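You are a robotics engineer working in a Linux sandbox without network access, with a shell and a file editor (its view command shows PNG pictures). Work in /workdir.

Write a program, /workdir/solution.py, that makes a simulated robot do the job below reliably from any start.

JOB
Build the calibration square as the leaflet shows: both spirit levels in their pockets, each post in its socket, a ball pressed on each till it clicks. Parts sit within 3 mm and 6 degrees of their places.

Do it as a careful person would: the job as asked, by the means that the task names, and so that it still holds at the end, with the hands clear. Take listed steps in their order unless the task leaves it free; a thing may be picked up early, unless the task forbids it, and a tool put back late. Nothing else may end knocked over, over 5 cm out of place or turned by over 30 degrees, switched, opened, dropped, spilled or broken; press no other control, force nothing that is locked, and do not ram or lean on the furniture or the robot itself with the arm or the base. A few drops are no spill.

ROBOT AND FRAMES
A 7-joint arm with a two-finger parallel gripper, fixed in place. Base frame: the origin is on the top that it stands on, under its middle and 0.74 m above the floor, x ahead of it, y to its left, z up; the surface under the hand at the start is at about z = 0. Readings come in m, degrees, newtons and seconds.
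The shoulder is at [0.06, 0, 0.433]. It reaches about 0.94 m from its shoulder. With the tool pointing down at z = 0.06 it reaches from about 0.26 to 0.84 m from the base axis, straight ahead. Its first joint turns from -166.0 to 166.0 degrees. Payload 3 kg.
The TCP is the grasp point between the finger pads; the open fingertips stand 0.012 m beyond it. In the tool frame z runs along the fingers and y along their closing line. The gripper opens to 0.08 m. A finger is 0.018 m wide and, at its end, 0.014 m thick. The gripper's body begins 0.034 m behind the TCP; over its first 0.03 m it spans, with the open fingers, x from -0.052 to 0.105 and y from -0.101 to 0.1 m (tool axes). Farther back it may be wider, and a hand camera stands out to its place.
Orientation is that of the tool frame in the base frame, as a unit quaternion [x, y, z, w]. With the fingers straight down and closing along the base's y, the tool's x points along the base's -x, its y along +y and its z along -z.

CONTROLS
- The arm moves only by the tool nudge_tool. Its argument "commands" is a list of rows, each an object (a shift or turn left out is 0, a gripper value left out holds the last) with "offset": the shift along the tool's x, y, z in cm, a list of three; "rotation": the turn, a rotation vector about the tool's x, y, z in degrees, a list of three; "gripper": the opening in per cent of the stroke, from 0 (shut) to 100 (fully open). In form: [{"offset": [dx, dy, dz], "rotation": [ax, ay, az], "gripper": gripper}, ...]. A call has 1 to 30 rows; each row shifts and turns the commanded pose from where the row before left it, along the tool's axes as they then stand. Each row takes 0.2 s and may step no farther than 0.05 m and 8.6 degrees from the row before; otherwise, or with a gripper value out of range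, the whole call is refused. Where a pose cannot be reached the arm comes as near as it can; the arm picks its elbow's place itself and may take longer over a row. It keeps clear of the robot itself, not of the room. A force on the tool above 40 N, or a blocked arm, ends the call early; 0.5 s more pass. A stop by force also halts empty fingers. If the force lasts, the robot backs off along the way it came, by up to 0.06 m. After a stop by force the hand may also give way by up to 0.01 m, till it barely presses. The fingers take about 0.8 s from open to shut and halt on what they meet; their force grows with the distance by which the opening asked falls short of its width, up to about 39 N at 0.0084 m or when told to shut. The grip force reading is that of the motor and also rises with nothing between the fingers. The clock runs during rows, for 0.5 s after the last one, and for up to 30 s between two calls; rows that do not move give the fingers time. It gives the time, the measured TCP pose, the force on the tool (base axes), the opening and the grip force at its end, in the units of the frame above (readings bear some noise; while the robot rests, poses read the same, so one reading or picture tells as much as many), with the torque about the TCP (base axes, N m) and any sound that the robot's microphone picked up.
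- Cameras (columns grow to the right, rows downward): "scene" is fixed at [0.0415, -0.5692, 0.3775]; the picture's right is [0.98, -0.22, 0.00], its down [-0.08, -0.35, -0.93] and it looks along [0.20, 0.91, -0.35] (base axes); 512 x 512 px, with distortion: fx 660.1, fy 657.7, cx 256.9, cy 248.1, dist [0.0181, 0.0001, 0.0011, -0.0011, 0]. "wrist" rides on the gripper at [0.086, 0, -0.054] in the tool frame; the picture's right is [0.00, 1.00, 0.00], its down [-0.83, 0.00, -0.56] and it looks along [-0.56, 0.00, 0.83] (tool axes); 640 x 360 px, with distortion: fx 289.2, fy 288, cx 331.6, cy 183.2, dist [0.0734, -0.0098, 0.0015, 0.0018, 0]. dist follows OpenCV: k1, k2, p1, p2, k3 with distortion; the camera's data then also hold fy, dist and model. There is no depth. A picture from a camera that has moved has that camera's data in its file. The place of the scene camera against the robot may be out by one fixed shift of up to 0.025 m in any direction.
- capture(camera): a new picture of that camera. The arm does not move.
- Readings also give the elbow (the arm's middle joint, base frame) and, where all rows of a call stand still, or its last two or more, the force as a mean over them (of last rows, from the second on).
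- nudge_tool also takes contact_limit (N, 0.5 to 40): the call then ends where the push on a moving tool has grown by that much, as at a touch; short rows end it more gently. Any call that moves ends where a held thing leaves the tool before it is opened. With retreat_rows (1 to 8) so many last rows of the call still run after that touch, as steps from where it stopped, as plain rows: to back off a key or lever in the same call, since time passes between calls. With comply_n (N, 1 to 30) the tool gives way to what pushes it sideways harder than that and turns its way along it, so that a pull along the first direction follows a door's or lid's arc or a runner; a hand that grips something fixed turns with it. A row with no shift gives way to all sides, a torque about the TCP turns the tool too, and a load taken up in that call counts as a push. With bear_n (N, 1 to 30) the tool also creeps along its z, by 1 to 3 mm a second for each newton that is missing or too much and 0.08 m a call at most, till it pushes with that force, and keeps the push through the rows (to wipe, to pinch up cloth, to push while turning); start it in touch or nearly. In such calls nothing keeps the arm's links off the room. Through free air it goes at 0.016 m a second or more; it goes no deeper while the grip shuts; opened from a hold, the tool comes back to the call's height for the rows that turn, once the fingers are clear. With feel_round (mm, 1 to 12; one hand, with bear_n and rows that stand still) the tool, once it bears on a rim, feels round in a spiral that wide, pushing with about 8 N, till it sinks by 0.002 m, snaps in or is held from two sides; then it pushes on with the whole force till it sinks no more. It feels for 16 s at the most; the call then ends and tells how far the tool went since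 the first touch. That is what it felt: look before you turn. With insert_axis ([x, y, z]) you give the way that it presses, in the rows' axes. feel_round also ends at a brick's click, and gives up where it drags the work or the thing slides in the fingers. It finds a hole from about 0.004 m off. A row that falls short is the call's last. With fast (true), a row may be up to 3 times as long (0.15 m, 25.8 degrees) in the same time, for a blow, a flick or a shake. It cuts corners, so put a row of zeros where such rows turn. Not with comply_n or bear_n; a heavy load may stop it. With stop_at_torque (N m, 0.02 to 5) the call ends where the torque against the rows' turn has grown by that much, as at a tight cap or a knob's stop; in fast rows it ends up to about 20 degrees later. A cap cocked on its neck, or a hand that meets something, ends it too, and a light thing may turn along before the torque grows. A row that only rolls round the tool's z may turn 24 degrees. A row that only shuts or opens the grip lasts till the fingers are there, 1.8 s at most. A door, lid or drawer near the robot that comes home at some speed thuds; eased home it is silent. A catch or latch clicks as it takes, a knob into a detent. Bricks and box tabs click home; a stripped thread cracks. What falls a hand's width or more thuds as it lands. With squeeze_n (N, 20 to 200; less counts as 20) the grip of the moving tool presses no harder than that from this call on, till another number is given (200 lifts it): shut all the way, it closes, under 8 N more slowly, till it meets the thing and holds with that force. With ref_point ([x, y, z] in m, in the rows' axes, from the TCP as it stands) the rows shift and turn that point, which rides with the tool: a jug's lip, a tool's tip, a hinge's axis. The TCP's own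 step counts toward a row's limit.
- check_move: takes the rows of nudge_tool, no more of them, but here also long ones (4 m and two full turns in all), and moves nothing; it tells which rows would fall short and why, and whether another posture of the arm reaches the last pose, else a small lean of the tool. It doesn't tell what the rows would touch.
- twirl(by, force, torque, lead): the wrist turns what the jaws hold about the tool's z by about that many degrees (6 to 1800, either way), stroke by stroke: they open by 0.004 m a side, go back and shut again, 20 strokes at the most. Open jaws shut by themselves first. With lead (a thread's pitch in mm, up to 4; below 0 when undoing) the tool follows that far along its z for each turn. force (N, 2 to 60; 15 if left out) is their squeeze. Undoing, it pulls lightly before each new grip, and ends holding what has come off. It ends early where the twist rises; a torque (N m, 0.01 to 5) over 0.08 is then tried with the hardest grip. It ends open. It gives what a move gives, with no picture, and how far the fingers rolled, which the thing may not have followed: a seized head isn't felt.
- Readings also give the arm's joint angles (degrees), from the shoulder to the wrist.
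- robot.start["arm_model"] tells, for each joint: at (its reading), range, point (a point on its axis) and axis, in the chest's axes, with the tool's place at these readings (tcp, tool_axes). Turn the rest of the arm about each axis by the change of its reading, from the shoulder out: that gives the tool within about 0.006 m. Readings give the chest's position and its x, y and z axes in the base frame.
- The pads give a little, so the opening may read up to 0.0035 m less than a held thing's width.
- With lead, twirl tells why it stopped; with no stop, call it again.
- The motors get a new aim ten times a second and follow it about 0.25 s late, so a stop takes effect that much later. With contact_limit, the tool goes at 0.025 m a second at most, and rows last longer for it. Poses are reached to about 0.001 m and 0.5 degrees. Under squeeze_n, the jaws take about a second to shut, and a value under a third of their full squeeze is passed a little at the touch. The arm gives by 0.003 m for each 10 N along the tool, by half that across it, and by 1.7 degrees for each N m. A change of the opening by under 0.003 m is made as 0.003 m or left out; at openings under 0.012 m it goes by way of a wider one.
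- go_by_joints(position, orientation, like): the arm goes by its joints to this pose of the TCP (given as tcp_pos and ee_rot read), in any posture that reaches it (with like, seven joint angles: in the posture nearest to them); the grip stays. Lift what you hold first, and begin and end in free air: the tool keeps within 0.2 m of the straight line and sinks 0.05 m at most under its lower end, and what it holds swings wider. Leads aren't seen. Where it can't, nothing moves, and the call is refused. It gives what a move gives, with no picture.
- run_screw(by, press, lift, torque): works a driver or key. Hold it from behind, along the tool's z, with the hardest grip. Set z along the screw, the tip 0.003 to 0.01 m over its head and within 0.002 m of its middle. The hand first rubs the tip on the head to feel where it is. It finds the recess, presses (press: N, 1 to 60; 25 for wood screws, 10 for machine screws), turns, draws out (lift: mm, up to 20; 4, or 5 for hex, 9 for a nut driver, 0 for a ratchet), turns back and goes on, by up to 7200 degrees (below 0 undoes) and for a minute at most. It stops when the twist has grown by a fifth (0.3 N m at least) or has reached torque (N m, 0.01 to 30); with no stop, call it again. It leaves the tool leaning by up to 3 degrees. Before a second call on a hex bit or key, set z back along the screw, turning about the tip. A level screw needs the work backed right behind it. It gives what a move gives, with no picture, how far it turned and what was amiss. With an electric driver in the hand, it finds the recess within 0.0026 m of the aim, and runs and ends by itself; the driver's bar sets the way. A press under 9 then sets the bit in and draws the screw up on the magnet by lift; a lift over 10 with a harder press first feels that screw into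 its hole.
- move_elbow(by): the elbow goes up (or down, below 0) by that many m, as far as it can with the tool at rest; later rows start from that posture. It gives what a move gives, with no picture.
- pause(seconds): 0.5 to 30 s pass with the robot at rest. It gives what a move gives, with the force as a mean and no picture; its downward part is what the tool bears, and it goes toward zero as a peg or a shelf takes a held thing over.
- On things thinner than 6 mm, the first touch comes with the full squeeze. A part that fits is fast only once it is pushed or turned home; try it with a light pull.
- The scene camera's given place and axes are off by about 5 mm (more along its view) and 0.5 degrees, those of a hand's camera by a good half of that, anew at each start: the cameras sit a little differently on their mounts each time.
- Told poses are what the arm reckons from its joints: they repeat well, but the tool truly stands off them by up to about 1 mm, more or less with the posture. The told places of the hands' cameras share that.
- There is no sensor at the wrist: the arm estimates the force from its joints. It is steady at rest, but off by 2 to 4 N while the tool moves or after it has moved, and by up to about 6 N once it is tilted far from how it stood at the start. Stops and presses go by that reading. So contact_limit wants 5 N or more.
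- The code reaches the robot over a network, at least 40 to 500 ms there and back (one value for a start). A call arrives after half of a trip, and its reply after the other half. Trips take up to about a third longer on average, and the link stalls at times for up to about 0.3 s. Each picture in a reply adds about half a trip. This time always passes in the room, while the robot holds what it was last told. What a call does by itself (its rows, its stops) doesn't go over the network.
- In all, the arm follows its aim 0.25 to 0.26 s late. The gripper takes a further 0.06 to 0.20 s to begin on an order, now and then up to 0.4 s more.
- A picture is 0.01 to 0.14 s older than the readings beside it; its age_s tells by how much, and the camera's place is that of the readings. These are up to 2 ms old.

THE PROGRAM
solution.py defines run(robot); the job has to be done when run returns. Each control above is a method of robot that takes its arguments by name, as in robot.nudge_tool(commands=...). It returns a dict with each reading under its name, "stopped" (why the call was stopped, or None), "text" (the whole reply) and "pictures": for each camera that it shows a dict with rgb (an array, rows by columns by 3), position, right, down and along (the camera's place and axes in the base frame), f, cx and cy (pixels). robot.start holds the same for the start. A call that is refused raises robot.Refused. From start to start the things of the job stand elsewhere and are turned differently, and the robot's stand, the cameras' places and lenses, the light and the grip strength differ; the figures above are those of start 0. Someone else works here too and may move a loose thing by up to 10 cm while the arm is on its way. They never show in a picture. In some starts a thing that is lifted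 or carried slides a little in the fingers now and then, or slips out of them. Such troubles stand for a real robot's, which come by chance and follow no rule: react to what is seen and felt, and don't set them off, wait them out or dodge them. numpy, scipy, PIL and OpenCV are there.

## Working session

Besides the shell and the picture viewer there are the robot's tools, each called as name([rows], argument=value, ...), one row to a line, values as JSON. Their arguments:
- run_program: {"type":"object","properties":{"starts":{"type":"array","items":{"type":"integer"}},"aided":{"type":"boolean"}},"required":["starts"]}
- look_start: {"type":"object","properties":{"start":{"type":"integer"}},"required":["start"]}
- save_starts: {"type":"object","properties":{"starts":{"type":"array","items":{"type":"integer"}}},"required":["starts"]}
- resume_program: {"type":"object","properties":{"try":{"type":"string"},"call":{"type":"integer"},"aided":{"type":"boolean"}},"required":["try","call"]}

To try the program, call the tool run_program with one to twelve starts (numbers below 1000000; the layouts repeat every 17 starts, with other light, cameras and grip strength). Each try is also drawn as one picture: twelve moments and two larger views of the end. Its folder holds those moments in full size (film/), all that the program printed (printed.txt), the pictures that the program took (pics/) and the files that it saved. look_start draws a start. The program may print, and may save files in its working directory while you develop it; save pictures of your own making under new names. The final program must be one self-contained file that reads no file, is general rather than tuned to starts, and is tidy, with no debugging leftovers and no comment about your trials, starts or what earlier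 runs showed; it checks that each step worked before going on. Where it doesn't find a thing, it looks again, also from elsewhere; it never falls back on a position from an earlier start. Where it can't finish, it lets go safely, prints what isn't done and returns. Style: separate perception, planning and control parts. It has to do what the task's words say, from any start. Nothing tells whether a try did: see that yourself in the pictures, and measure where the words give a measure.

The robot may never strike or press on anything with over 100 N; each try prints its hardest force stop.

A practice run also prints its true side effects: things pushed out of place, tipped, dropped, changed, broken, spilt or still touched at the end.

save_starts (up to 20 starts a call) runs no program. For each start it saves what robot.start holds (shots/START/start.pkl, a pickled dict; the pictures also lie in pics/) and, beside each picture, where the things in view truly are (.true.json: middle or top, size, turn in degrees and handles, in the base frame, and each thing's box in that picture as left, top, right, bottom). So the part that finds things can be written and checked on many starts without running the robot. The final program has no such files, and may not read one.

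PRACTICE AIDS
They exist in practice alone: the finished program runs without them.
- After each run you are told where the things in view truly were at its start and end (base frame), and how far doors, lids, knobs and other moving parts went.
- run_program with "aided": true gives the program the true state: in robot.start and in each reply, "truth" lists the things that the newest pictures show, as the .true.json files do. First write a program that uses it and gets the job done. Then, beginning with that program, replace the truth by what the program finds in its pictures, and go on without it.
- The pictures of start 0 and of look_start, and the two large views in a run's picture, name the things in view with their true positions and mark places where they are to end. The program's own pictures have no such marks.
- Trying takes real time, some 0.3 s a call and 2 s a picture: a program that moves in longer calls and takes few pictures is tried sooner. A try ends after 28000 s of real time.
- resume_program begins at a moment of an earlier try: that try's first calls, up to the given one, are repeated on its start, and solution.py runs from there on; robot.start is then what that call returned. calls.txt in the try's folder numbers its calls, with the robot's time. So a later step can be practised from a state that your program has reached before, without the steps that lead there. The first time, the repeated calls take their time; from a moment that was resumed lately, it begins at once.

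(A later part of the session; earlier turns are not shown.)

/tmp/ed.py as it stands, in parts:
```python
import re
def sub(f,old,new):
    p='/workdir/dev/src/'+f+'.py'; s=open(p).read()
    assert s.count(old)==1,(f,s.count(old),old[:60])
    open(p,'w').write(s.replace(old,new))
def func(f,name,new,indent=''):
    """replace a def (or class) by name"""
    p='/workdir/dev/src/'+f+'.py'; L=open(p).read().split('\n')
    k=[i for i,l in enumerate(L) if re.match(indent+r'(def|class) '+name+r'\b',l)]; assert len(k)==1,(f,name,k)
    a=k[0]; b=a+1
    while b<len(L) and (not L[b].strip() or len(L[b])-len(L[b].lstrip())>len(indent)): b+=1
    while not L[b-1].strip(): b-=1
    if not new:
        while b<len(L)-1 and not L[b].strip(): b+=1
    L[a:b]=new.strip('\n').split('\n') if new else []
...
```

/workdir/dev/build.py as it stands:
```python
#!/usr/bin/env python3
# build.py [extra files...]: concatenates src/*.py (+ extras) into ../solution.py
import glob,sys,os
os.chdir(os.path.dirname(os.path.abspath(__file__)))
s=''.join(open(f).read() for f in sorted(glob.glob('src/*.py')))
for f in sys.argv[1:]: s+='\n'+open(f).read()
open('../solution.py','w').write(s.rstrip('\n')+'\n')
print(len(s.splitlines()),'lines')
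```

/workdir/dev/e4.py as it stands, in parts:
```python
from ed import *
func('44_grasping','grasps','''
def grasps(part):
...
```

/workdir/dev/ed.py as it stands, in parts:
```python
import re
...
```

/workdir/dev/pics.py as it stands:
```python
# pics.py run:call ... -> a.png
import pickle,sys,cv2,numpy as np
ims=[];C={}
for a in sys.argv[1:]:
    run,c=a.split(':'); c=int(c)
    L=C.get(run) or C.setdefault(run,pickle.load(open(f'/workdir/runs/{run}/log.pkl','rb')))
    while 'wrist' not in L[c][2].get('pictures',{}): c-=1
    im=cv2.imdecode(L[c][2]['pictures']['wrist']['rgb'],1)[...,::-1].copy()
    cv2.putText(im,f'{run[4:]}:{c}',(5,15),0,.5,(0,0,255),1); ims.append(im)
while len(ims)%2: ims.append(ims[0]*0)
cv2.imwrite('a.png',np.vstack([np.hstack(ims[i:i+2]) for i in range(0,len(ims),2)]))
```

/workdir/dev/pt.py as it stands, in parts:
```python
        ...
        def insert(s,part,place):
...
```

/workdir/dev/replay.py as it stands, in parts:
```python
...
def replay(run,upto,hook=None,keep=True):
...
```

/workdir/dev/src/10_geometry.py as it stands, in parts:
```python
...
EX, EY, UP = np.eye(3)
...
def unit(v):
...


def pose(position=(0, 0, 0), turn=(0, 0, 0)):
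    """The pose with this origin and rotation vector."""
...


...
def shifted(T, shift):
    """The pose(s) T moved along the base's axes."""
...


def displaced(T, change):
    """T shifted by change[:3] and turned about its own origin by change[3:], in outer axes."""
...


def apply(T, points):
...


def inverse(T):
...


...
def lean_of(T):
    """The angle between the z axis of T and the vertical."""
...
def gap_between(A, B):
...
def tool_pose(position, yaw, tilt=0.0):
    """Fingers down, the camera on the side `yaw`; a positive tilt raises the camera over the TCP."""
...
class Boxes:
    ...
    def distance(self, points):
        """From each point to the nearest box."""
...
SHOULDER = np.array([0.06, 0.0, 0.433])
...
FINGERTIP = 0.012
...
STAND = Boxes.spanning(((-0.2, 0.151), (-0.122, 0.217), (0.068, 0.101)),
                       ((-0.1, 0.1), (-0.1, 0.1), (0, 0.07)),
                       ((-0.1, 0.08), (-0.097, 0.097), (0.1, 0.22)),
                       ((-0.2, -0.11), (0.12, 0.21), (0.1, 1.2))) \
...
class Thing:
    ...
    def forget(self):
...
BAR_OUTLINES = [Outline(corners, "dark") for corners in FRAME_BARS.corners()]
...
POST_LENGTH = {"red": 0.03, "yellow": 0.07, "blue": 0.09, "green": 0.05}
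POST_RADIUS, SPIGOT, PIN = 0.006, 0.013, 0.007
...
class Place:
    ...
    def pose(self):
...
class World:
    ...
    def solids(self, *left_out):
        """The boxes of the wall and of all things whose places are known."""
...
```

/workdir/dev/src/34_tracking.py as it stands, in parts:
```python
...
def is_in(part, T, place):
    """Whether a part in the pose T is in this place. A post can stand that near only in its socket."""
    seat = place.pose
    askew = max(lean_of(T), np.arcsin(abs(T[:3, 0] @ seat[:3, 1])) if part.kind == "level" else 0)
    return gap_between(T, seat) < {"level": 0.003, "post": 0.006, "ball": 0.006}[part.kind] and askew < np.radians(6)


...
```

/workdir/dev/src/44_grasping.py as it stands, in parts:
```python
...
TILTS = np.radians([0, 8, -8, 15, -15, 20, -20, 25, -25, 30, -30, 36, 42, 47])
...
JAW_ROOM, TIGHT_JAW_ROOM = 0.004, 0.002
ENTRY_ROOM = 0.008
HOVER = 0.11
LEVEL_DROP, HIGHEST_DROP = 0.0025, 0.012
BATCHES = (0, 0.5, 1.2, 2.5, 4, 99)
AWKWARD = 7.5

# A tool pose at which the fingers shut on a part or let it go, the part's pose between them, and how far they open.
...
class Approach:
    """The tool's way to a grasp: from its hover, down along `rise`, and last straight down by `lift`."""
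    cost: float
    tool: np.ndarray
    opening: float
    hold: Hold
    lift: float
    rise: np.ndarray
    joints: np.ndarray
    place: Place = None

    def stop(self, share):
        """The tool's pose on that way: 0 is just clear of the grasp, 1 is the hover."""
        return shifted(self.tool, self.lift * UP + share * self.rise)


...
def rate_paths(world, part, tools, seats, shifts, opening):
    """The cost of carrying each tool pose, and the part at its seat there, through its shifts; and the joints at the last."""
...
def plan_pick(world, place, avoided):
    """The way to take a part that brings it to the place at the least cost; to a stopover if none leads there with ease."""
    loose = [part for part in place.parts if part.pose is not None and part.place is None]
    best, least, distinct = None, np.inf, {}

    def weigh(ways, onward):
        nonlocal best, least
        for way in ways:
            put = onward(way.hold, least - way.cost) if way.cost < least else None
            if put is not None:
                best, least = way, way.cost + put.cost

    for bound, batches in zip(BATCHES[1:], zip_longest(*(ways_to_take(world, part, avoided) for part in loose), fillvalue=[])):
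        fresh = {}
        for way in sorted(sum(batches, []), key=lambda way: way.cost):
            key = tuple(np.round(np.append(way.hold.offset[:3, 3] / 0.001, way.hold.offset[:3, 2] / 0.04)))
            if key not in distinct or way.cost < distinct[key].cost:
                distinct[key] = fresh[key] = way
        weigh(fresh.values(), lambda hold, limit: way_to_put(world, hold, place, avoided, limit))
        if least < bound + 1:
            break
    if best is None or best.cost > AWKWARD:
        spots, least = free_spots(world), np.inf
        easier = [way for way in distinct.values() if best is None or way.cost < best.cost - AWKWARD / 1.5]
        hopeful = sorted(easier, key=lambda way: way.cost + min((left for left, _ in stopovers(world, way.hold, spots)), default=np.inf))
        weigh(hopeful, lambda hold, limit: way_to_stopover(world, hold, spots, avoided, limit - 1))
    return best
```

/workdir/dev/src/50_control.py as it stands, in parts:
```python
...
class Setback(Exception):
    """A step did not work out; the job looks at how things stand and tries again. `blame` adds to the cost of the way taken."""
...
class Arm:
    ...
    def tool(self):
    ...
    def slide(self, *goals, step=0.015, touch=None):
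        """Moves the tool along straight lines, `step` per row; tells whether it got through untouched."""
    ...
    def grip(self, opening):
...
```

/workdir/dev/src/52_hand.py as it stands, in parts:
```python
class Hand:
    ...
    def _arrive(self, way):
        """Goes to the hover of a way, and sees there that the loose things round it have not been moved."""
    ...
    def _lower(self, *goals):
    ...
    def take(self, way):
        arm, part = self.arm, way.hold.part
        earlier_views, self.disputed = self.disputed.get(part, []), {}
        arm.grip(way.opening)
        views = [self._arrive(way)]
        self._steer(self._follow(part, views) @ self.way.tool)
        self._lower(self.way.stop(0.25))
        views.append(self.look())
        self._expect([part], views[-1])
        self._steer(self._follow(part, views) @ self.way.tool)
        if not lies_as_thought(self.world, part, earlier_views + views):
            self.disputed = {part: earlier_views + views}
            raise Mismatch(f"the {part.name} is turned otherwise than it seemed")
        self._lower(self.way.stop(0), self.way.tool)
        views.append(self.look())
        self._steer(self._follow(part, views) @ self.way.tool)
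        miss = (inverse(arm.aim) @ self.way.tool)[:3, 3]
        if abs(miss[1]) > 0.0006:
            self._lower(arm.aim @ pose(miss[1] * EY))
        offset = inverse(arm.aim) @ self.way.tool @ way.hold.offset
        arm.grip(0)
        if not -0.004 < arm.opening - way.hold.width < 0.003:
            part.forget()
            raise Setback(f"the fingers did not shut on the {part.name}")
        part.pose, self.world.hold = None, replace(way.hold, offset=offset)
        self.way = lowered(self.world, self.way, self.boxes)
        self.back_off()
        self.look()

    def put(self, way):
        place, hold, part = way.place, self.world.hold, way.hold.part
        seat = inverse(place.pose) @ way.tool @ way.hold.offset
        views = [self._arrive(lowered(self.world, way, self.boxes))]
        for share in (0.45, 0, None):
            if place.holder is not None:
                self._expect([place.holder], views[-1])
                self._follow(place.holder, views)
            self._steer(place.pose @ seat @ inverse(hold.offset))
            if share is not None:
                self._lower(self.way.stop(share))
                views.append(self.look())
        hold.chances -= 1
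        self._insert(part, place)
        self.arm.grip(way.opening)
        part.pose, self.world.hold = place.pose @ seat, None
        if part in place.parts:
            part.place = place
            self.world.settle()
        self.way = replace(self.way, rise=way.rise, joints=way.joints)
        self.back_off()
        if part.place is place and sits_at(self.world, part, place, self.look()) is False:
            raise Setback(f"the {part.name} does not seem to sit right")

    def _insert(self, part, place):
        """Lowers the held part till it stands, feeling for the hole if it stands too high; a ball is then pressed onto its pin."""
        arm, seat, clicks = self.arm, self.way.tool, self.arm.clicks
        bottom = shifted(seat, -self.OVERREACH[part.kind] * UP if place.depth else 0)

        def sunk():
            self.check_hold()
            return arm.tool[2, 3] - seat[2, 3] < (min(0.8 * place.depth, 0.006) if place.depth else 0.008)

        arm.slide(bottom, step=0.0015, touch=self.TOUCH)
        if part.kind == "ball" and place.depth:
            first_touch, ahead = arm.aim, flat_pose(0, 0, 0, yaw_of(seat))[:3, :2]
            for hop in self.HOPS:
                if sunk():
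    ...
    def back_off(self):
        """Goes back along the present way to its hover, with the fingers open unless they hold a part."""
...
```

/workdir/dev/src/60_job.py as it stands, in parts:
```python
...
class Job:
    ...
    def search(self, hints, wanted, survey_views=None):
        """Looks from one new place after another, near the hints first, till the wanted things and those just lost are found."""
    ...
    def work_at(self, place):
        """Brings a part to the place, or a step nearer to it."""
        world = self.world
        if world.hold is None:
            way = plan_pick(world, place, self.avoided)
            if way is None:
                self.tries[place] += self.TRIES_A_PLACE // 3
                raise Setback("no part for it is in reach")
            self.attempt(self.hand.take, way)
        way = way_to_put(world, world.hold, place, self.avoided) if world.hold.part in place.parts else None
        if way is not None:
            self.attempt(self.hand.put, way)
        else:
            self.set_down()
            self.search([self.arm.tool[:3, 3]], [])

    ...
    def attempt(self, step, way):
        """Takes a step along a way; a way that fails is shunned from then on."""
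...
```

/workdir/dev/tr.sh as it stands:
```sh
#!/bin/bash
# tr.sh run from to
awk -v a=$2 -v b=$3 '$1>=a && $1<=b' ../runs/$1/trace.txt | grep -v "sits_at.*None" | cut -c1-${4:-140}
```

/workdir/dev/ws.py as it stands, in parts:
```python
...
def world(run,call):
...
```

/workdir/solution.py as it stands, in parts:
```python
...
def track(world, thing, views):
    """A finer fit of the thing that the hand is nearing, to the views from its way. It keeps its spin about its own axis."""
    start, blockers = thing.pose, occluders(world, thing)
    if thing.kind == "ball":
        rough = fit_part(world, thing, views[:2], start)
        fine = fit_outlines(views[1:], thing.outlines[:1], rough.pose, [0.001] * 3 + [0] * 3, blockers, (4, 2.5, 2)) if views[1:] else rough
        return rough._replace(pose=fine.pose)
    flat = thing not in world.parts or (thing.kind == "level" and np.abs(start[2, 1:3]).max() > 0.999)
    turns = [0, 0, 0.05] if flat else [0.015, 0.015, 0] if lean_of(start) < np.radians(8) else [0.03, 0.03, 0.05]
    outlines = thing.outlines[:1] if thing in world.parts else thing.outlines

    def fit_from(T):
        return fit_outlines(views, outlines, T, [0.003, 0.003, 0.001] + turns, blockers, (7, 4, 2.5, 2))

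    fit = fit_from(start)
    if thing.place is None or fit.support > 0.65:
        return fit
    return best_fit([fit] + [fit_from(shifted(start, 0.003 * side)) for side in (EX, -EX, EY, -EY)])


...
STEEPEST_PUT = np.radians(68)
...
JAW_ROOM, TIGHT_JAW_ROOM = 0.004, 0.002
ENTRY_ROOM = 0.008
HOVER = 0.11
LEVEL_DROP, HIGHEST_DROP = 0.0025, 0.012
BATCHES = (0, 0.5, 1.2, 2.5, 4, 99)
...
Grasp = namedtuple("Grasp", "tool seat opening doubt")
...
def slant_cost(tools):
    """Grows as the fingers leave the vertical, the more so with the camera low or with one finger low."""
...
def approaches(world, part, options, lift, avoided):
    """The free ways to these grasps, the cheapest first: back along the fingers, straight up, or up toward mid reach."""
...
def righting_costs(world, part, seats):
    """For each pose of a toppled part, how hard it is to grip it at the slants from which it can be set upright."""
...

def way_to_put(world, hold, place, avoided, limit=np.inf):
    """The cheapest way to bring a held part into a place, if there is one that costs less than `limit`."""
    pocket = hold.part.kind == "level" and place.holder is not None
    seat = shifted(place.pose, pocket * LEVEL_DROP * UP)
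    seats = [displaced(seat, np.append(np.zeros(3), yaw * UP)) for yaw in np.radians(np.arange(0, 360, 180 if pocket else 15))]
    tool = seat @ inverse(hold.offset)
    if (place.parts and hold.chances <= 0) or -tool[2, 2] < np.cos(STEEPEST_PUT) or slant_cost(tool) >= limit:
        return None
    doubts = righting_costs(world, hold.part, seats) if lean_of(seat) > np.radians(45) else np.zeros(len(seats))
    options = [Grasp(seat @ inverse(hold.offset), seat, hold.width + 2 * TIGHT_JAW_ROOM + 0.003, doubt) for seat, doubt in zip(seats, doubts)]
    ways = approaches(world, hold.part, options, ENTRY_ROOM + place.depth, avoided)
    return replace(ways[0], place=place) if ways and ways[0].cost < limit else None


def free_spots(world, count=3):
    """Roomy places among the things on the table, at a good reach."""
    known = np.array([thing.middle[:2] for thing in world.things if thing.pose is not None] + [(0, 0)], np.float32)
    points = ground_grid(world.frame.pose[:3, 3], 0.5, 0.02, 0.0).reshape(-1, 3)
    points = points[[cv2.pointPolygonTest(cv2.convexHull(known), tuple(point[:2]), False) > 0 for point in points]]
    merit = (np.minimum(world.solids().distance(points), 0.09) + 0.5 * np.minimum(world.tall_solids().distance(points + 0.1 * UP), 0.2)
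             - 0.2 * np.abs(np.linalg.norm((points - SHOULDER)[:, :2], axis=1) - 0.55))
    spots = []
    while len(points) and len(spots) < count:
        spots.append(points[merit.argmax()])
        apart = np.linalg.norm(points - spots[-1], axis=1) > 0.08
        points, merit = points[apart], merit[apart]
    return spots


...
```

```bash
cd /workdir/runs; grep -l "does not seem to sit" 02[4-9]_*/printed.txt 03*/printed.txt | while read f; do echo $f $(grep "does not seem" $f | cut -c1-90); done; cd ../dev; sed -n 240,266p src/10_geometry.py; sed -n 340,439p src/10_geometry.py
```

```text
024_start35/printed.txt At the blue post: the blue post does not seem to sit right. At the blue post: the blue post does not seem to sit right.
025_start59/printed.txt At the blue post: the blue post does not seem to sit right.
026_start72/printed.txt At the level in the short arm: the spirit level does not seem to sit right.
029_start208/printed.txt At the yellow post: the yellow post does not seem to sit right.
031_start99/printed.txt At the level in the short arm: the spirit level does not seem to sit right.
032_start116/printed.txt At the level in the short arm: the spirit level does not seem to sit right.


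def cylinder_boxes(radius, low, high):
    return Boxes.spanning(((-radius, radius), (-radius, radius), (low, high)))


Outline = namedtuple("Outline", "points shade")


@dataclass(eq=False)
class Thing:
    """Something on the table: convex outlines, front ones first, to find it by, and boxes to keep clear of."""
    name: str
    kind: str
    colour: str
    outlines: list
    body: Boxes
    pose: np.ndarray = None
    place: object = None
    last_seen: np.ndarray = None

    @property
    def middle(self):
        return apply(self.pose, self.body.poses[0, :3, 3])

    def bottom_at(self, T):
        return min(apply(T, outline.points)[:, 2].min() for outline in self.outlines)
    outlines = [Outline(BALL_RADIUS * directions(900), "any"), Outline(rod(COLLAR_RADIUS, -BALL_HEIGHT, -COLLAR_ROOT), "dark")]
    return Thing("ball", "ball", "grey", outlines, cylinder_boxes(0.009, -0.0095, 0.0095))


@dataclass
class Hold:
    """A part between the fingers, its pose in the tool's frame, and how often it may be tried in its place before it is gripped anew."""
    part: Thing
    offset: np.ndarray
    chances: int = 2

    @property
    def width(self):
        if self.part.kind == "level":
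            return 2 * LEVEL_HALF[np.abs(self.offset[1, :3]).argmax()]
        if self.part.kind == "post":
            return SPIGOT + POST_LENGTH[self.part.colour] + PIN if abs(self.offset[1, 2]) > 0.7 else 2 * POST_RADIUS
        return 2 * BALL_RADIUS

    @property
    def body(self):
        return self.part.body.at(self.offset)


@dataclass(eq=False)
class Place:
    """Where one of some parts is to sit: at `offset` on its holder, or on the table if it has none, and how deep it goes in."""
    name: str
    parts: list
    holder: Thing
    offset: np.ndarray
    depth: float

    @property
    def pose(self):
        if self.holder is None:
            return self.offset
        seat = self.holder.pose @ self.offset
        return flat_pose(*seat[:3, 3], yaw_of(seat))

    @property
    def occupant(self):
        return next((part for part in self.parts if part.place is self), None)

    @property
    def ready(self):
        """Whether its holder has been found, and is seated if it is a part."""
        return self.holder.pose is not None and (self.holder.kind == "frame" or self.holder.place is not None)


class World:
    """What is known of the things on the table. A thing's pose is None while its place is not known."""

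    def __init__(self):
        self.frame, self.leaflet = make_frame(), make_leaflet()
        self.post_board = make_board("post board", 0.025, POST_BOARD_TOP, 0)
        self.ball_board = make_board("ball board", 0.02, BALL_BOARD_TOP, 0.006)
        self.levels = [make_level() for _ in POCKETS]
        self.posts = {colour: make_post(colour) for colour in SOCKETS}
        self.balls = [make_ball() for _ in SOCKETS]
        self.parts = self.levels + list(self.posts.values()) + self.balls
        self.things = [self.frame, self.leaflet, self.post_board, self.ball_board] + self.parts
        self.places = self._leaflet_steps()
        self.wall = Boxes()
        self.hold = None

    def _leaflet_steps(self):
        """The places to fill, in the leaflet's order. The balls go on the short posts first, for room."""
        places = [Place(f"the level in the {arm} arm", self.levels, self.frame, pocket @ pose((LEVEL_HALF[2] + 0.0005) * UP), 0.004)
                  for arm, pocket in zip(("long", "short"), POCKETS)]
        places += [Place(f"the {colour} post", [self.posts[colour]], self.frame, pose((*socket, SOCKET_TOP)), SPIGOT)
                   for colour, socket in SOCKETS.items()]
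        return places + [Place(f"the ball on the {colour} post", self.balls, self.posts[colour], pose((length + BALL_HEIGHT) * UP), PIN)
                         for colour, length in sorted(POST_LENGTH.items(), key=lambda item: item[1])]

    @property
    def missing(self):
        held = self.hold and self.hold.part
        return [thing for thing in self.things if thing.pose is None and thing.place is None and thing is not held]

    def settle(self):
        """Puts the seated parts where their holders now carry them."""
        for place in self.places:
            if place.occupant is not None:
                place.occupant.pose = None if place.holder.pose is None else place.holder.pose @ place.offset

    def solids(self, *left_out):
        """The boxes of the wall and of all things whose places are known."""
        return sum((thing.body.at(thing.pose) for thing in self.things if thing.pose is not None and thing not in left_out), self.wall)

    def tall_solids(self):
        return STAND + self.solids(self.frame, self.post_board, self.ball_board, *self.parts)

    def floor_under(self, points):
        """The height of the table, the board or the frame's bar under each point."""
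        floor, ground = np.zeros(len(points)), points * (1, 1, 0)
        for thing, top in ((self.ball_board, BALL_BOARD_TOP), (self.post_board, POST_BOARD_TOP), (self.frame, BAR_TOP)):
            if thing.pose is not None:
                floor[thing.body.at(thing.pose).distance(ground + 0.005 * UP) == 0] = top
        return floor
```

```bash
cd /workdir/dev; bash tr.sh 032_start108 362 425 | grep -v "fit_hold"; python calls.py 032_start108 379 384 404 409 | cut -c1-190; python pics.py 032_start108:380 032_start108:382 032_start108:405 032_start108:407
```

```text
 362 take done width 11.8 
 365 put SETBACK the arm stopped on its way: the held thing left the tool; the commanded pose is now the measured one
 374 update_world 4 views missing [] 
 374 plan_pick yellow post c7.1 at [0.718 0.275 0.017] yaw -158 tilt -25 open 16 rise 25 -> None 
 380 track yellow post n1 sup 0.95 seen 1.00 d [-0.4 -0.  -0.7] turn [ 0.1  0.2 -0.1] 
 382 track yellow post n2 sup 0.94 seen 1.00 d [ 0.7  0.2 -0.4] turn [ 0.  -0.5  0.3] 
 383 take SETBACK the hand met something on its way down
 393 update_world 4 views missing [] 
 393 plan_pick None 
 400 update_world 4 views missing [] 
 400 plan_pick yellow post c5.8 at [0.688 0.264 0.015] yaw -158 tilt 0 open 16 rise 0 -> None 
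 405 track yellow post n1 sup 0.94 seen 1.00 d [ 0.  -0.8 -0.8] turn [-0.1 -0.9 -0. ] 
 407 track yellow post n2 sup 0.96 seen 1.00 d [0.4 0.1 0.2] turn [ 0.1  1.6 -0.2] 
 408 take SETBACK the hand met something on its way down
 418 update_world 4 views missing [] 
 418 plan_pick None 
 425 update_world 4 views missing [] 
 425 plan_pick blue post c0.0 at [0.722 0.326 0.096] yaw -165 tilt 0 open 20 rise 0 -> None 
379 capture tool [673.56 258.81 124.02]
380 check_move every row is in reach
381 nudge_tool 6 rows sum [ 32.98  12.58 -74.38] lim 10.0 grip None tcp [707.6 271.2  50.8] F [0.1, -0.7, -0.8] w 0.016 t 563.0  
382 capture tool [706.94 271.35  50.73]
383 nudge_tool 3 rows sum [ 11.51   4.15 -34.38] lim 10.0 grip None tcp [716.3 273.4  34.9] F [-0.5, -1.7, -1.2] w 0.016 t 565.2 stopped in row 2: the force on the tool changed by as much as
384 nudge_tool 14 rows sum [-41.28 -14.86  89.06] lim None grip None tcp [674.2 258.7 122.4] F [0.7, -1.7, -0.5] w 0.016 t 568.7  

404 capture tool [686.89 264.72 132.33]
405 check_move every row is in reach
406 nudge_tool 6 rows sum [  0.62  -1.08 -82.07] lim 10.0 grip None tcp [688.5 263.   50.3] F [0.4, 0.3, -1.1] w 0.0155 t 601.6  
407 capture tool [687.57 263.47  50.21]
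408 nudge_tool 3 rows sum [  0.43  -0.1  -36.62] lim 10.0 grip None tcp [689.1 262.8  32.5] F [0.9, -0.3, 0.2] w 0.0155 t 604.0 stopped in row 2: the force on the tool changed by as much as 
409 nudge_tool 14 rows sum [-1.44  1.03 99.09] lim None grip None tcp [687.8 263.5 131. ] F [-0.1, 0.6, -2.4] w 0.0155 t 607.5  
```

View /workdir/dev/a.png

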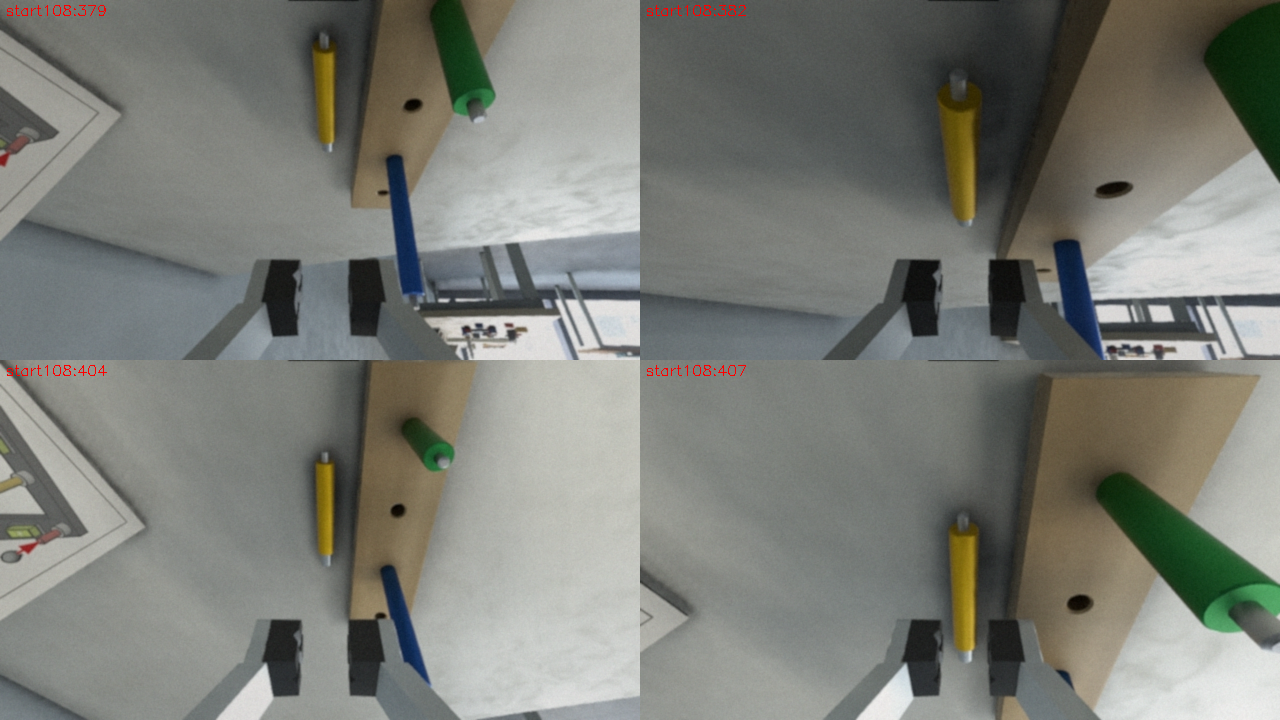

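```bash
cd /workdir/dev; export OMP_NUM_THREADS=1; cat > q14.py <<'E'
from replay import *
def hook(G,R):
    wp=G['way_to_put']; pp=G['plan_pick']; st={'in':False}
    def f(world,hold,place,avoided,limit=np.inf):
        w=wp(world,hold,place,avoided,limit)
        if place.parts:
            t=place.pose@G['inverse'](hold.offset)
            if st['in']:
                if w: st['l'].append('(tilt %.0f w%.0f c%.1f yaw %.0f)'%(np.degrees(np.arcsin(w.tool[2,0])),hold.width*1e3,w.cost,np.degrees(G['yaw_of'](w.tool))))
            else: print(R.i,'real put tilt %.1f'%np.degrees(np.arcsin(t[2,0])),None if w is None else 'c%.1f yaw %.0f'%(w.cost,np.degrees(G['yaw_of'](w.tool))))
        return w
    def g(*a):
        st['in']=True; st['l']=[]; w=pp(*a); st['in']=False; print(R.i,'plan',st['l'][-3:], 'pick c%.1f lean %.0f'%(w.cost,np.degrees(G['lean_of'](w.hold.part.pose)))); return w
    G['way_to_put']=f; G['plan_pick']=g
G,J,V,L=replay('032_start108',310,hook,keep=False)
E
python q14.py
```

```text
24 plan ['(tilt 20 w15 c1.5 yaw -133)'] pick c0.9 lean 0
37 real put tilt 20.9 None
65 plan ['(tilt -8 w15 c1.3 yaw -133)'] pick c0.1 lean 0
78 real put tilt -7.9 c1.2 yaw -134
At the level in the long arm: the spirit level slipped out of the fingers.
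99 plan ['(tilt 15 w15 c1.3 yaw -133)'] pick c1.0 lean 0
110 real put tilt 16.2 None
133 plan ['(tilt 0 w15 c2.2 yaw 47)', '(tilt 8 w15 c2.0 yaw 47)', '(tilt 15 w15 c1.3 yaw -133)'] pick c0.3 lean 0
145 real put tilt 16.0 None
165 plan ['(tilt 0 w15 c2.2 yaw 47)'] pick c0.0 lean 0
177 real put tilt 1.0 None
201 plan ['(tilt 0 w15 c2.2 yaw 47)', '(tilt 8 w15 c2.1 yaw 47)', '(tilt 15 w15 c1.3 yaw -133)'] pick c0.4 lean 0
212 real put tilt 16.3 None
235 plan ['(tilt -8 w15 c4.3 yaw -133)', '(tilt -15 w15 c1.9 yaw 47)', '(tilt 8 w40 c1.2 yaw 137)'] pick c1.2 lean 0
247 real put tilt 8.0 c1.2 yaw 136
260 plan ['(tilt 15 w15 c1.3 yaw 137)', '(tilt 20 w15 c1.5 yaw 137)'] pick c2.8 lean 0
272 real put tilt 20.4 None
297 plan ['(tilt 0 w15 c1.1 yaw 137)'] pick c0.2 lean 0
308 real put tilt 0.6 c0.9 yaw -43
```

```bash
cd /workdir/dev; export OMP_NUM_THREADS=1; cat > e_.py <<'E'
from ed import *
sub('44_grasping','LEVEL_DROP, HIGHEST_DROP = 0.0025, 0.012','LEVEL_DROPS, HIGHEST_DROP = (0.0025, 0.004), 0.012')
func('44_grasping','way_to_put','''
def way_to_put(world, hold, place, avoided, limit=np.inf):
    """The cheapest way to bring a held part into a place, if there is one that costs less than `limit`.

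    A level is let go a little over its pocket's floor, so that the fingers stay off the rim.
    """
    tool = place.pose @ inverse(hold.offset)
    if (place.parts and hold.chances <= 0) or -tool[2, 2] < np.cos(STEEPEST_PUT) or slant_cost(tool) >= limit:
        return None
    pocket = hold.part.kind == "level" and place.holder is not None
    drops, yaws = (LEVEL_DROPS, (0, 180)) if pocket else ((0,), range(0, 360, 15))
    seats = [displaced(place.pose, np.append(drop * UP, np.radians(yaw) * UP)) for drop in drops for yaw in yaws]
    if lean_of(place.pose) > np.radians(45):
        doubts = righting_costs(world, hold.part, seats)
    else:
        doubts = np.repeat(np.arange(len(drops)), len(yaws))
    options = [Grasp(seat @ inverse(hold.offset), seat, hold.width + 2 * TIGHT_JAW_ROOM + 0.003, doubt) for seat, doubt in zip(seats, doubts)]
    ways = approaches(world, hold.part, options, ENTRY_ROOM + place.depth, avoided)
    return replace(ways[0], place=place) if ways and ways[0].cost < limit else None
''')
sub('34_tracking','''    outlines = thing.outlines[:1] if thing in world.parts else thing.outlines
''','''    outlines = thing.outlines[:1] if thing in world.parts else thing.outlines + (BAR_OUTLINES if thing is world.frame else [])
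''')
E
python e_.py; grep -n "LEVEL_DROP" src/*.py | cut -c1-120; sed -n 1,110p src/10_geometry.py | grep -n -A6 "def displaced\|def shifted\|def tool_pose\|def circle"; python build.py logwrap.py
cat > q15.py <<'E'
from replay import *
sys.path.insert(0,'/workdir'); import solution as S
src=open('/workdir/solution.py').read()
new=src[src.index('def way_to_put'):src.index('def free_spots')].replace('def way_to_put','def new_put')
def hook(G,R):
    G['LEVEL_DROPS']=S.LEVEL_DROPS; exec(new,G)
    wp=G['way_to_put']
    def f(world,hold,place,avoided,limit=np.inf):
        w=wp(world,hold,place,avoided,limit)
        if place.parts and hold is world.hold:
            n=G['new_put'](world,hold,place,avoided); print(R.i,w and round(w.cost,1),n and round(n.cost,1))
        return w
    G['way_to_put']=f
G,J,V,L=replay('032_start108',310,hook,keep=False)
E
python q15.py
```

```text
src/44_grasping.py:12:LEVEL_DROPS, HIGHEST_DROP = (0.0025, 0.004), 0.012
src/44_grasping.py:193:    drops, yaws = (LEVEL_DROPS, (0, 180)) if pocket else ((0,), range(0, 360, 15))
42:def shifted(T, shift):
43-    """The pose(s) T moved along the base's axes."""
44-    T = T.copy()
45-    T[..., :3, 3] += shift
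46-    return T
47-
48-
49:def displaced(T, change):
50-    """T shifted by change[:3] and turned about its own origin by change[3:], in outer axes."""
51-    moved = pose(T[:3, 3] + change[:3], change[3:6])
52-    moved[:3, :3] = moved[:3, :3] @ T[:3, :3]
53-    return moved
54-
55-
--
88:def tool_pose(position, yaw, tilt=0.0):
89-    """Fingers down, the camera on the side `yaw`; a positive tilt raises the camera over the TCP."""
90-    return pose(position, yaw * UP) @ pose(turn=np.pi * EX) @ pose(turn=tilt * EY)
91-
92-
93-class Boxes:
94-    """A set of oriented boxes: poses (..., n, 4, 4) and half sizes (n, 3)."""
2364 lines
37 None 2.4
78 1.2 1.2
At the level in the long arm: the spirit level slipped out of the fingers.
110 None 2.6
145 None 2.2
177 None 3.1
212 None 2.3
247 1.2 1.2
272 None 2.6
308 0.9 0.9
```

```bash
cd /workdir/dev; export OMP_NUM_THREADS=1; cat > e_.py <<'E'
from ed import *
sub('10_geometry','''    last_seen: np.ndarray = None
''','''    last_seen: np.ndarray = None
    suspect: bool = False  # seen to sit badly: it does not count as seated till it has been taken anew
''')
sub('34_tracking','''    return gap_between(T, seat) < {"level": 0.003, "post": 0.006, "ball": 0.006}[part.kind] and askew < np.radians(6)''',
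'''    return not part.suspect and gap_between(T, seat) < (0.003 if part.kind == "level" else 0.006) and askew < np.radians(6)''')
sub('52_hand','''        part.pose, self.world.hold = None, replace(way.hold, offset=offset)
''','''        part.pose, part.suspect, self.world.hold = None, False, replace(way.hold, offset=offset)
''')
sub('52_hand','''is False:
            raise Setback(f"the {part.name} does not seem to sit right")
''','''is False:
            part.suspect = part.kind == "level"
            raise Setback(f"the {part.name} does not seem to sit right")

    def shove(self, way):
        """Pushes a lying part along with the shut fingers; it has to be looked for afterwards."""
        arm, part = self.arm, way.hold.part
        arm.grip(0)
        self._arrive(way)
        self._lower(way.stop(0), way.tool)
        arm.slide(shifted(way.tool, way.stroke), step=0.005, touch=self.BUMP)
        part.pose = shifted(part.pose, (arm.aim - way.tool)[:3, 3])
        part.forget()
        self.way = replace(way, tool=arm.aim, rise=HOVER * UP)
        self.back_off()
''')
sub('44_grasping','''    """The tool's way to a grasp: from its hover, down along `rise`, and last straight down by `lift`."""''',
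'''    """The tool's way to a grasp: from its hover, down along `rise`, and last straight down by `lift`. A shove goes on by `stroke`."""''')
sub('44_grasping','''    place: Place = None
''','''    place: Place = None
    stroke: np.ndarray = None
''')
p='/workdir/dev/src/44_grasping.py'; s=open(p).read().rstrip('\n')
s+='''


def shoves_from(world, post, back, front, avoided):
    """The ways to set the shut fingers behind one end of a lying post and push till its other end has room round it."""
    ahead = unit((front - back) * (1, 1, 0))
    path = front + np.arange(0, 0.14, 0.005)[:, None] * ahead
    room, reach = (STAND + world.solids(post)).distance(path), np.linalg.norm((path - SHOULDER)[:, :2], axis=1)
    good = (room > ROOM_TO_GRIP) & (np.minimum.accumulate(room) > 0.002) & (reach < 0.8)
    if not good.any():
        return []
    stroke, heading, options = path[good.argmax()] - front + 0.015 * ahead, np.arctan2(ahead[1], ahead[0]), []
    for turn, tilt, aside in product(np.radians([0, 90, 180, 270]), TILTS[:7], (0, -0.004, 0.004, -0.007, 0.007)):
        tips = back * (1, 1, 0) - 0.02 * ahead + aside * np.cross(UP, ahead) + (0.002 + 0.009 * abs(np.sin(tilt))) * UP
        options.append(Grasp(tool_pose(tips, heading + turn, tilt) @ pose(-FINGERTIP * UP), post.pose, 0.0, 100 * abs(aside)))
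    ways, shifts = approaches(world, post, options, ENTRY_ROOM, avoided), np.outer((0, 0.5, 1), stroke)[None]
    return [replace(way, stroke=stroke, cost=way.cost + 10 * np.linalg.norm(stroke) + rate_paths(world, post, way.tool[None], post.pose[None], shifts, 0.0)[0][0])
            for way in ways]


def plan_shove(world, part, avoided):
    """The cheapest way to free a post that lies too close along something to be gripped; None for any other part."""
    if part.kind != "post" or part.pose is None or lean_of(part.pose) < np.radians(80):
        return None
    ends = apply(part.pose, np.outer((-SPIGOT, POST_LENGTH[part.colour] + PIN), UP))
    if (STAND + world.solids(part)).distance(ends).max() > ROOM_TO_GRIP:
        return None
    ways = shoves_from(world, part, *ends, avoided) + shoves_from(world, part, *ends[::-1], avoided)
    return min((way for way in ways if np.isfinite(way.cost)), key=lambda way: way.cost, default=None)


'''
open(p,'w').write(s)
sub('44_grasping','ENTRY_ROOM = 0.008\n','ENTRY_ROOM, ROOM_TO_GRIP = 0.008, 0.035\n')
sub('60_job','''            way = plan_pick(world, place, self.avoided)
            if way is None:
''','''            way = plan_pick(world, place, self.avoided)
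            shove = plan_shove(world, place.parts[0], self.avoided) if way is None or way.cost > AWKWARD else None
            if shove is not None:
                self.attempt(self.hand.shove, shove)
                return self.search([], place.parts)
            if way is None:
''')
E
python e_.py; tail -c 300 src/42_looking.py | cat -A | tail -4; echo "spy(G,'plan_shove',lambda r,*a:r and dway(r)+' stroke %s'%mm(r.stroke))" > t_.txt; sed -i "/^spy(G,'plan_pick'/r t_.txt" logwrap.py; python build.py logwrap.py; sed -n 365,376p ../runs/032_start108/calls.txt | cut -c1-100; cat q8.py | head -30
```

```text
        eyes.append((chosen[-1].tool @ CAMERA_IN_TOOL)[:3, 3])$
    return chosen$
$
$
2412 lines
365 539.0 s go_by_joints
366 540.7 s nudge_tool
367 540.9 s capture
368 543.6 s go_by_joints
369 543.8 s capture
370 545.5 s go_by_joints
371 547.1 s go_by_joints
372 547.3 s capture
373 549.2 s go_by_joints
374 549.4 s capture
375 552.8 s nudge_tool
376 554.6 s go_by_joints
from lib import *
import replay as R_,io,contextlib
run=sys.argv[1]; calls=list(map(int,sys.argv[2:])); ims=[]
def hook(G,R):
    old=G['track']
    def tr(w,t,V):
        f=old(w,t,V)
        if R.i in calls:
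            v=V[-1]; im=draw(v,[(t.outlines[:1],f.pose)],5); u=(v.project(apply(f.pose,0.02*UP))*5).astype(int); a=np.clip(u-200,0,None); ims.append(im[a[1]:a[1]+400,a[0]:a[0]+400])
            sys.stderr.write('%d %.2f %s\n'%(R.i,f.support,(f.pose[:3,3]*1e3).round(1)))
        return f
    G['track']=tr
with contextlib.redirect_stdout(io.StringIO()): R_.replay(run,max(calls)+1,hook,False)
sheet(ims,3)
```

resume_program(try="032_start108", call=373, aided=true)

```text
start 108: the program ran to its end; ended at 1083 s after 352 calls; force stops 0; side effects: none; picture: runs/033_start108/film.png
truly, at the start (base frame, m): calibration frame middle [0.501, 0.084, 0.016], turned -133.0 degrees; spirit level middle [0.163, -0.189, 0.008], turned 147.0 degrees; spirit level middle [0.291, 0.004, 0.008], turned -91.0 degrees; red post middle [0.675, 0.308, 0.032], turned -159.0 degrees; yellow post middle [0.768, 0.344, 0.052], turned -159.0 degrees; green post middle [0.628, 0.29, 0.042], turned -159.0 degrees; blue post middle [0.722, 0.326, 0.062], turned -159.0 degrees; marker ball middle [0.242, -0.231, 0.01], turned 24.0 degrees; marker ball middle [0.201, -0.149, 0.01], turned 49.0 degrees; marker ball middle [0.29, 0.05, 0.01], turned -61.0 degrees; marker ball middle [0.388, -0.098, 0.022], turned -158.0 degrees; leaflet middle [0.668, -0.059, 0.133], turned -138.0 degrees; ball board middle [0.341, -0.134, 0.009], turned -128.0 degrees
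truly, at the end (base frame, m): calibration frame middle [0.501, 0.084, 0.016], turned -133.0 degrees; spirit level middle [0.419, 0.095, 0.026], turned -133.0 degrees; spirit level middle [0.576, 0.163, 0.026], turned -43.0 degrees; red post middle [0.527, 0.21, 0.044], turned 53.0 degrees; yellow post middle [0.462, 0.141, 0.064], turned 116.0 degrees; green post middle [0.376, 0.05, 0.054], turned 170.0 degrees; blue post middle [0.625, 0.118, 0.074], turned 171.0 degrees; marker ball middle [0.527, 0.21, 0.072], turned 163.0 degrees; marker ball middle [0.625, 0.118, 0.132], turned -174.0 degrees; marker ball middle [0.376, 0.05, 0.092], turned -44.0 degrees; marker ball middle [0.462, 0.141, 0.112], turned -168.0 degrees; leaflet middle [0.668, -0.059, 0.133], turned -138.0 degrees; ball board middle [0.341, -0.134, 0.009], turned -128.0 degrees; post board middle [0.699, 0.318, 0.01], turned -159.0 degrees
At the yellow post: the hand met something on its way down.
At the yellow post: the hand met something on its way down.
At the yellow post: the hand met something on its way down.
real 489 s cpu 51 s calls 353
```

```bash
cd /workdir/dev; grep "SETBACK\|put done\|take done\|plan_pick\|plan_shove" ../runs/033_start108/trace.txt | cut -c1-160 | head -22; python truthlog.py 033_start108 | grep "yellow\|board" | head
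```

```text
  26 plan_pick yellow post c5.9 at [0.674 0.258 0.016] yaw -158 tilt 8 open 16 rise 8 -> None 
  33 take SETBACK the hand met something on its way down
  43 plan_pick yellow post c5.3 at [0.698 0.267 0.016] yaw 21 tilt 8 open 16 rise 8 -> None 
  51 take SETBACK the hand met something on its way down
  61 plan_pick yellow post c6.9 at [0.718 0.275 0.019] yaw -158 tilt -25 open 16 rise 25 -> None 
  69 take SETBACK the hand met something on its way down
  79 plan_pick yellow post c9.6 at [0.719 0.276 0.017] yaw -158 tilt -25 open 16 rise 25 -> None 
  79 plan_shove yellow post c4.5 at [0.767 0.284 0.016] yaw -68 tilt -15 open 0 rise 15 -> None stroke [-78.9 -31.5   0. ] 
  98 plan_pick yellow post c7.1 at [0.623 0.236 0.016] yaw 22 tilt 30 open 20 rise 30 -> None 
 110 take done width 10.7 
 131 put done yellow post c6.7 at [0.465 0.131 0.071] yaw -72 tilt -59 open 19 rise 0 -> the yellow post 
 131 plan_pick blue post c0.0 at [0.721 0.328 0.097] yaw 30 tilt 0 open 20 rise 0 -> None 
 143 take done width 11.8 
 160 put done blue post c0.0 at [0.626 0.118 0.108] yaw 2 tilt 0 open 19 rise 0 -> the blue post 
 160 plan_pick green post c0.1 at [0.628 0.291 0.057] yaw -150 tilt 8 open 20 rise 8 -> None 
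 171 take done width 11.8 
 193 put done green post c0.1 at [0.377 0.048 0.068] yaw -177 tilt 7 open 19 rise 7 -> the green post 
 193 plan_pick ball c0.1 at [ 0.242 -0.233  0.015] yaw 90 tilt 8 open 27 rise 8 -> None 
 206 take done width 17.6 
 237 put done ball c0.1 at [0.527 0.211 0.077] yaw -133 tilt 8 open 26 rise 8 -> the ball on the red post 
 237 plan_pick ball c0.8 at [0.288 0.05  0.015] yaw -150 tilt 8 open 27 rise 31 -> None 
 250 take done width 17.8 
13 post board [0.698, 0.317, 0.01] yaw -159.0 tilt 0
69 post board [0.698, 0.319, 0.01] yaw -159.0 tilt 0
87 yellow post [0.631, 0.238, 0.006] yaw -68.0 tilt 90
130 yellow post [0.462, 0.141, 0.064] yaw 116.0 tilt 0
```

```bash
cd /workdir/dev; cat > e_.py <<'E'
from ed import *
sub('60_job','way.cost > AWKWARD else None','way.cost > RISKY else None')
sub('44_grasping','AWKWARD = 7.5\n','RISKY, AWKWARD = 5.0, 7.5\n')
sub('44_grasping','best.cost - AWKWARD / 1.5','best.cost - RISKY')
E
python e_.py; python build.py logwrap.py
```

```text
2412 lines
```

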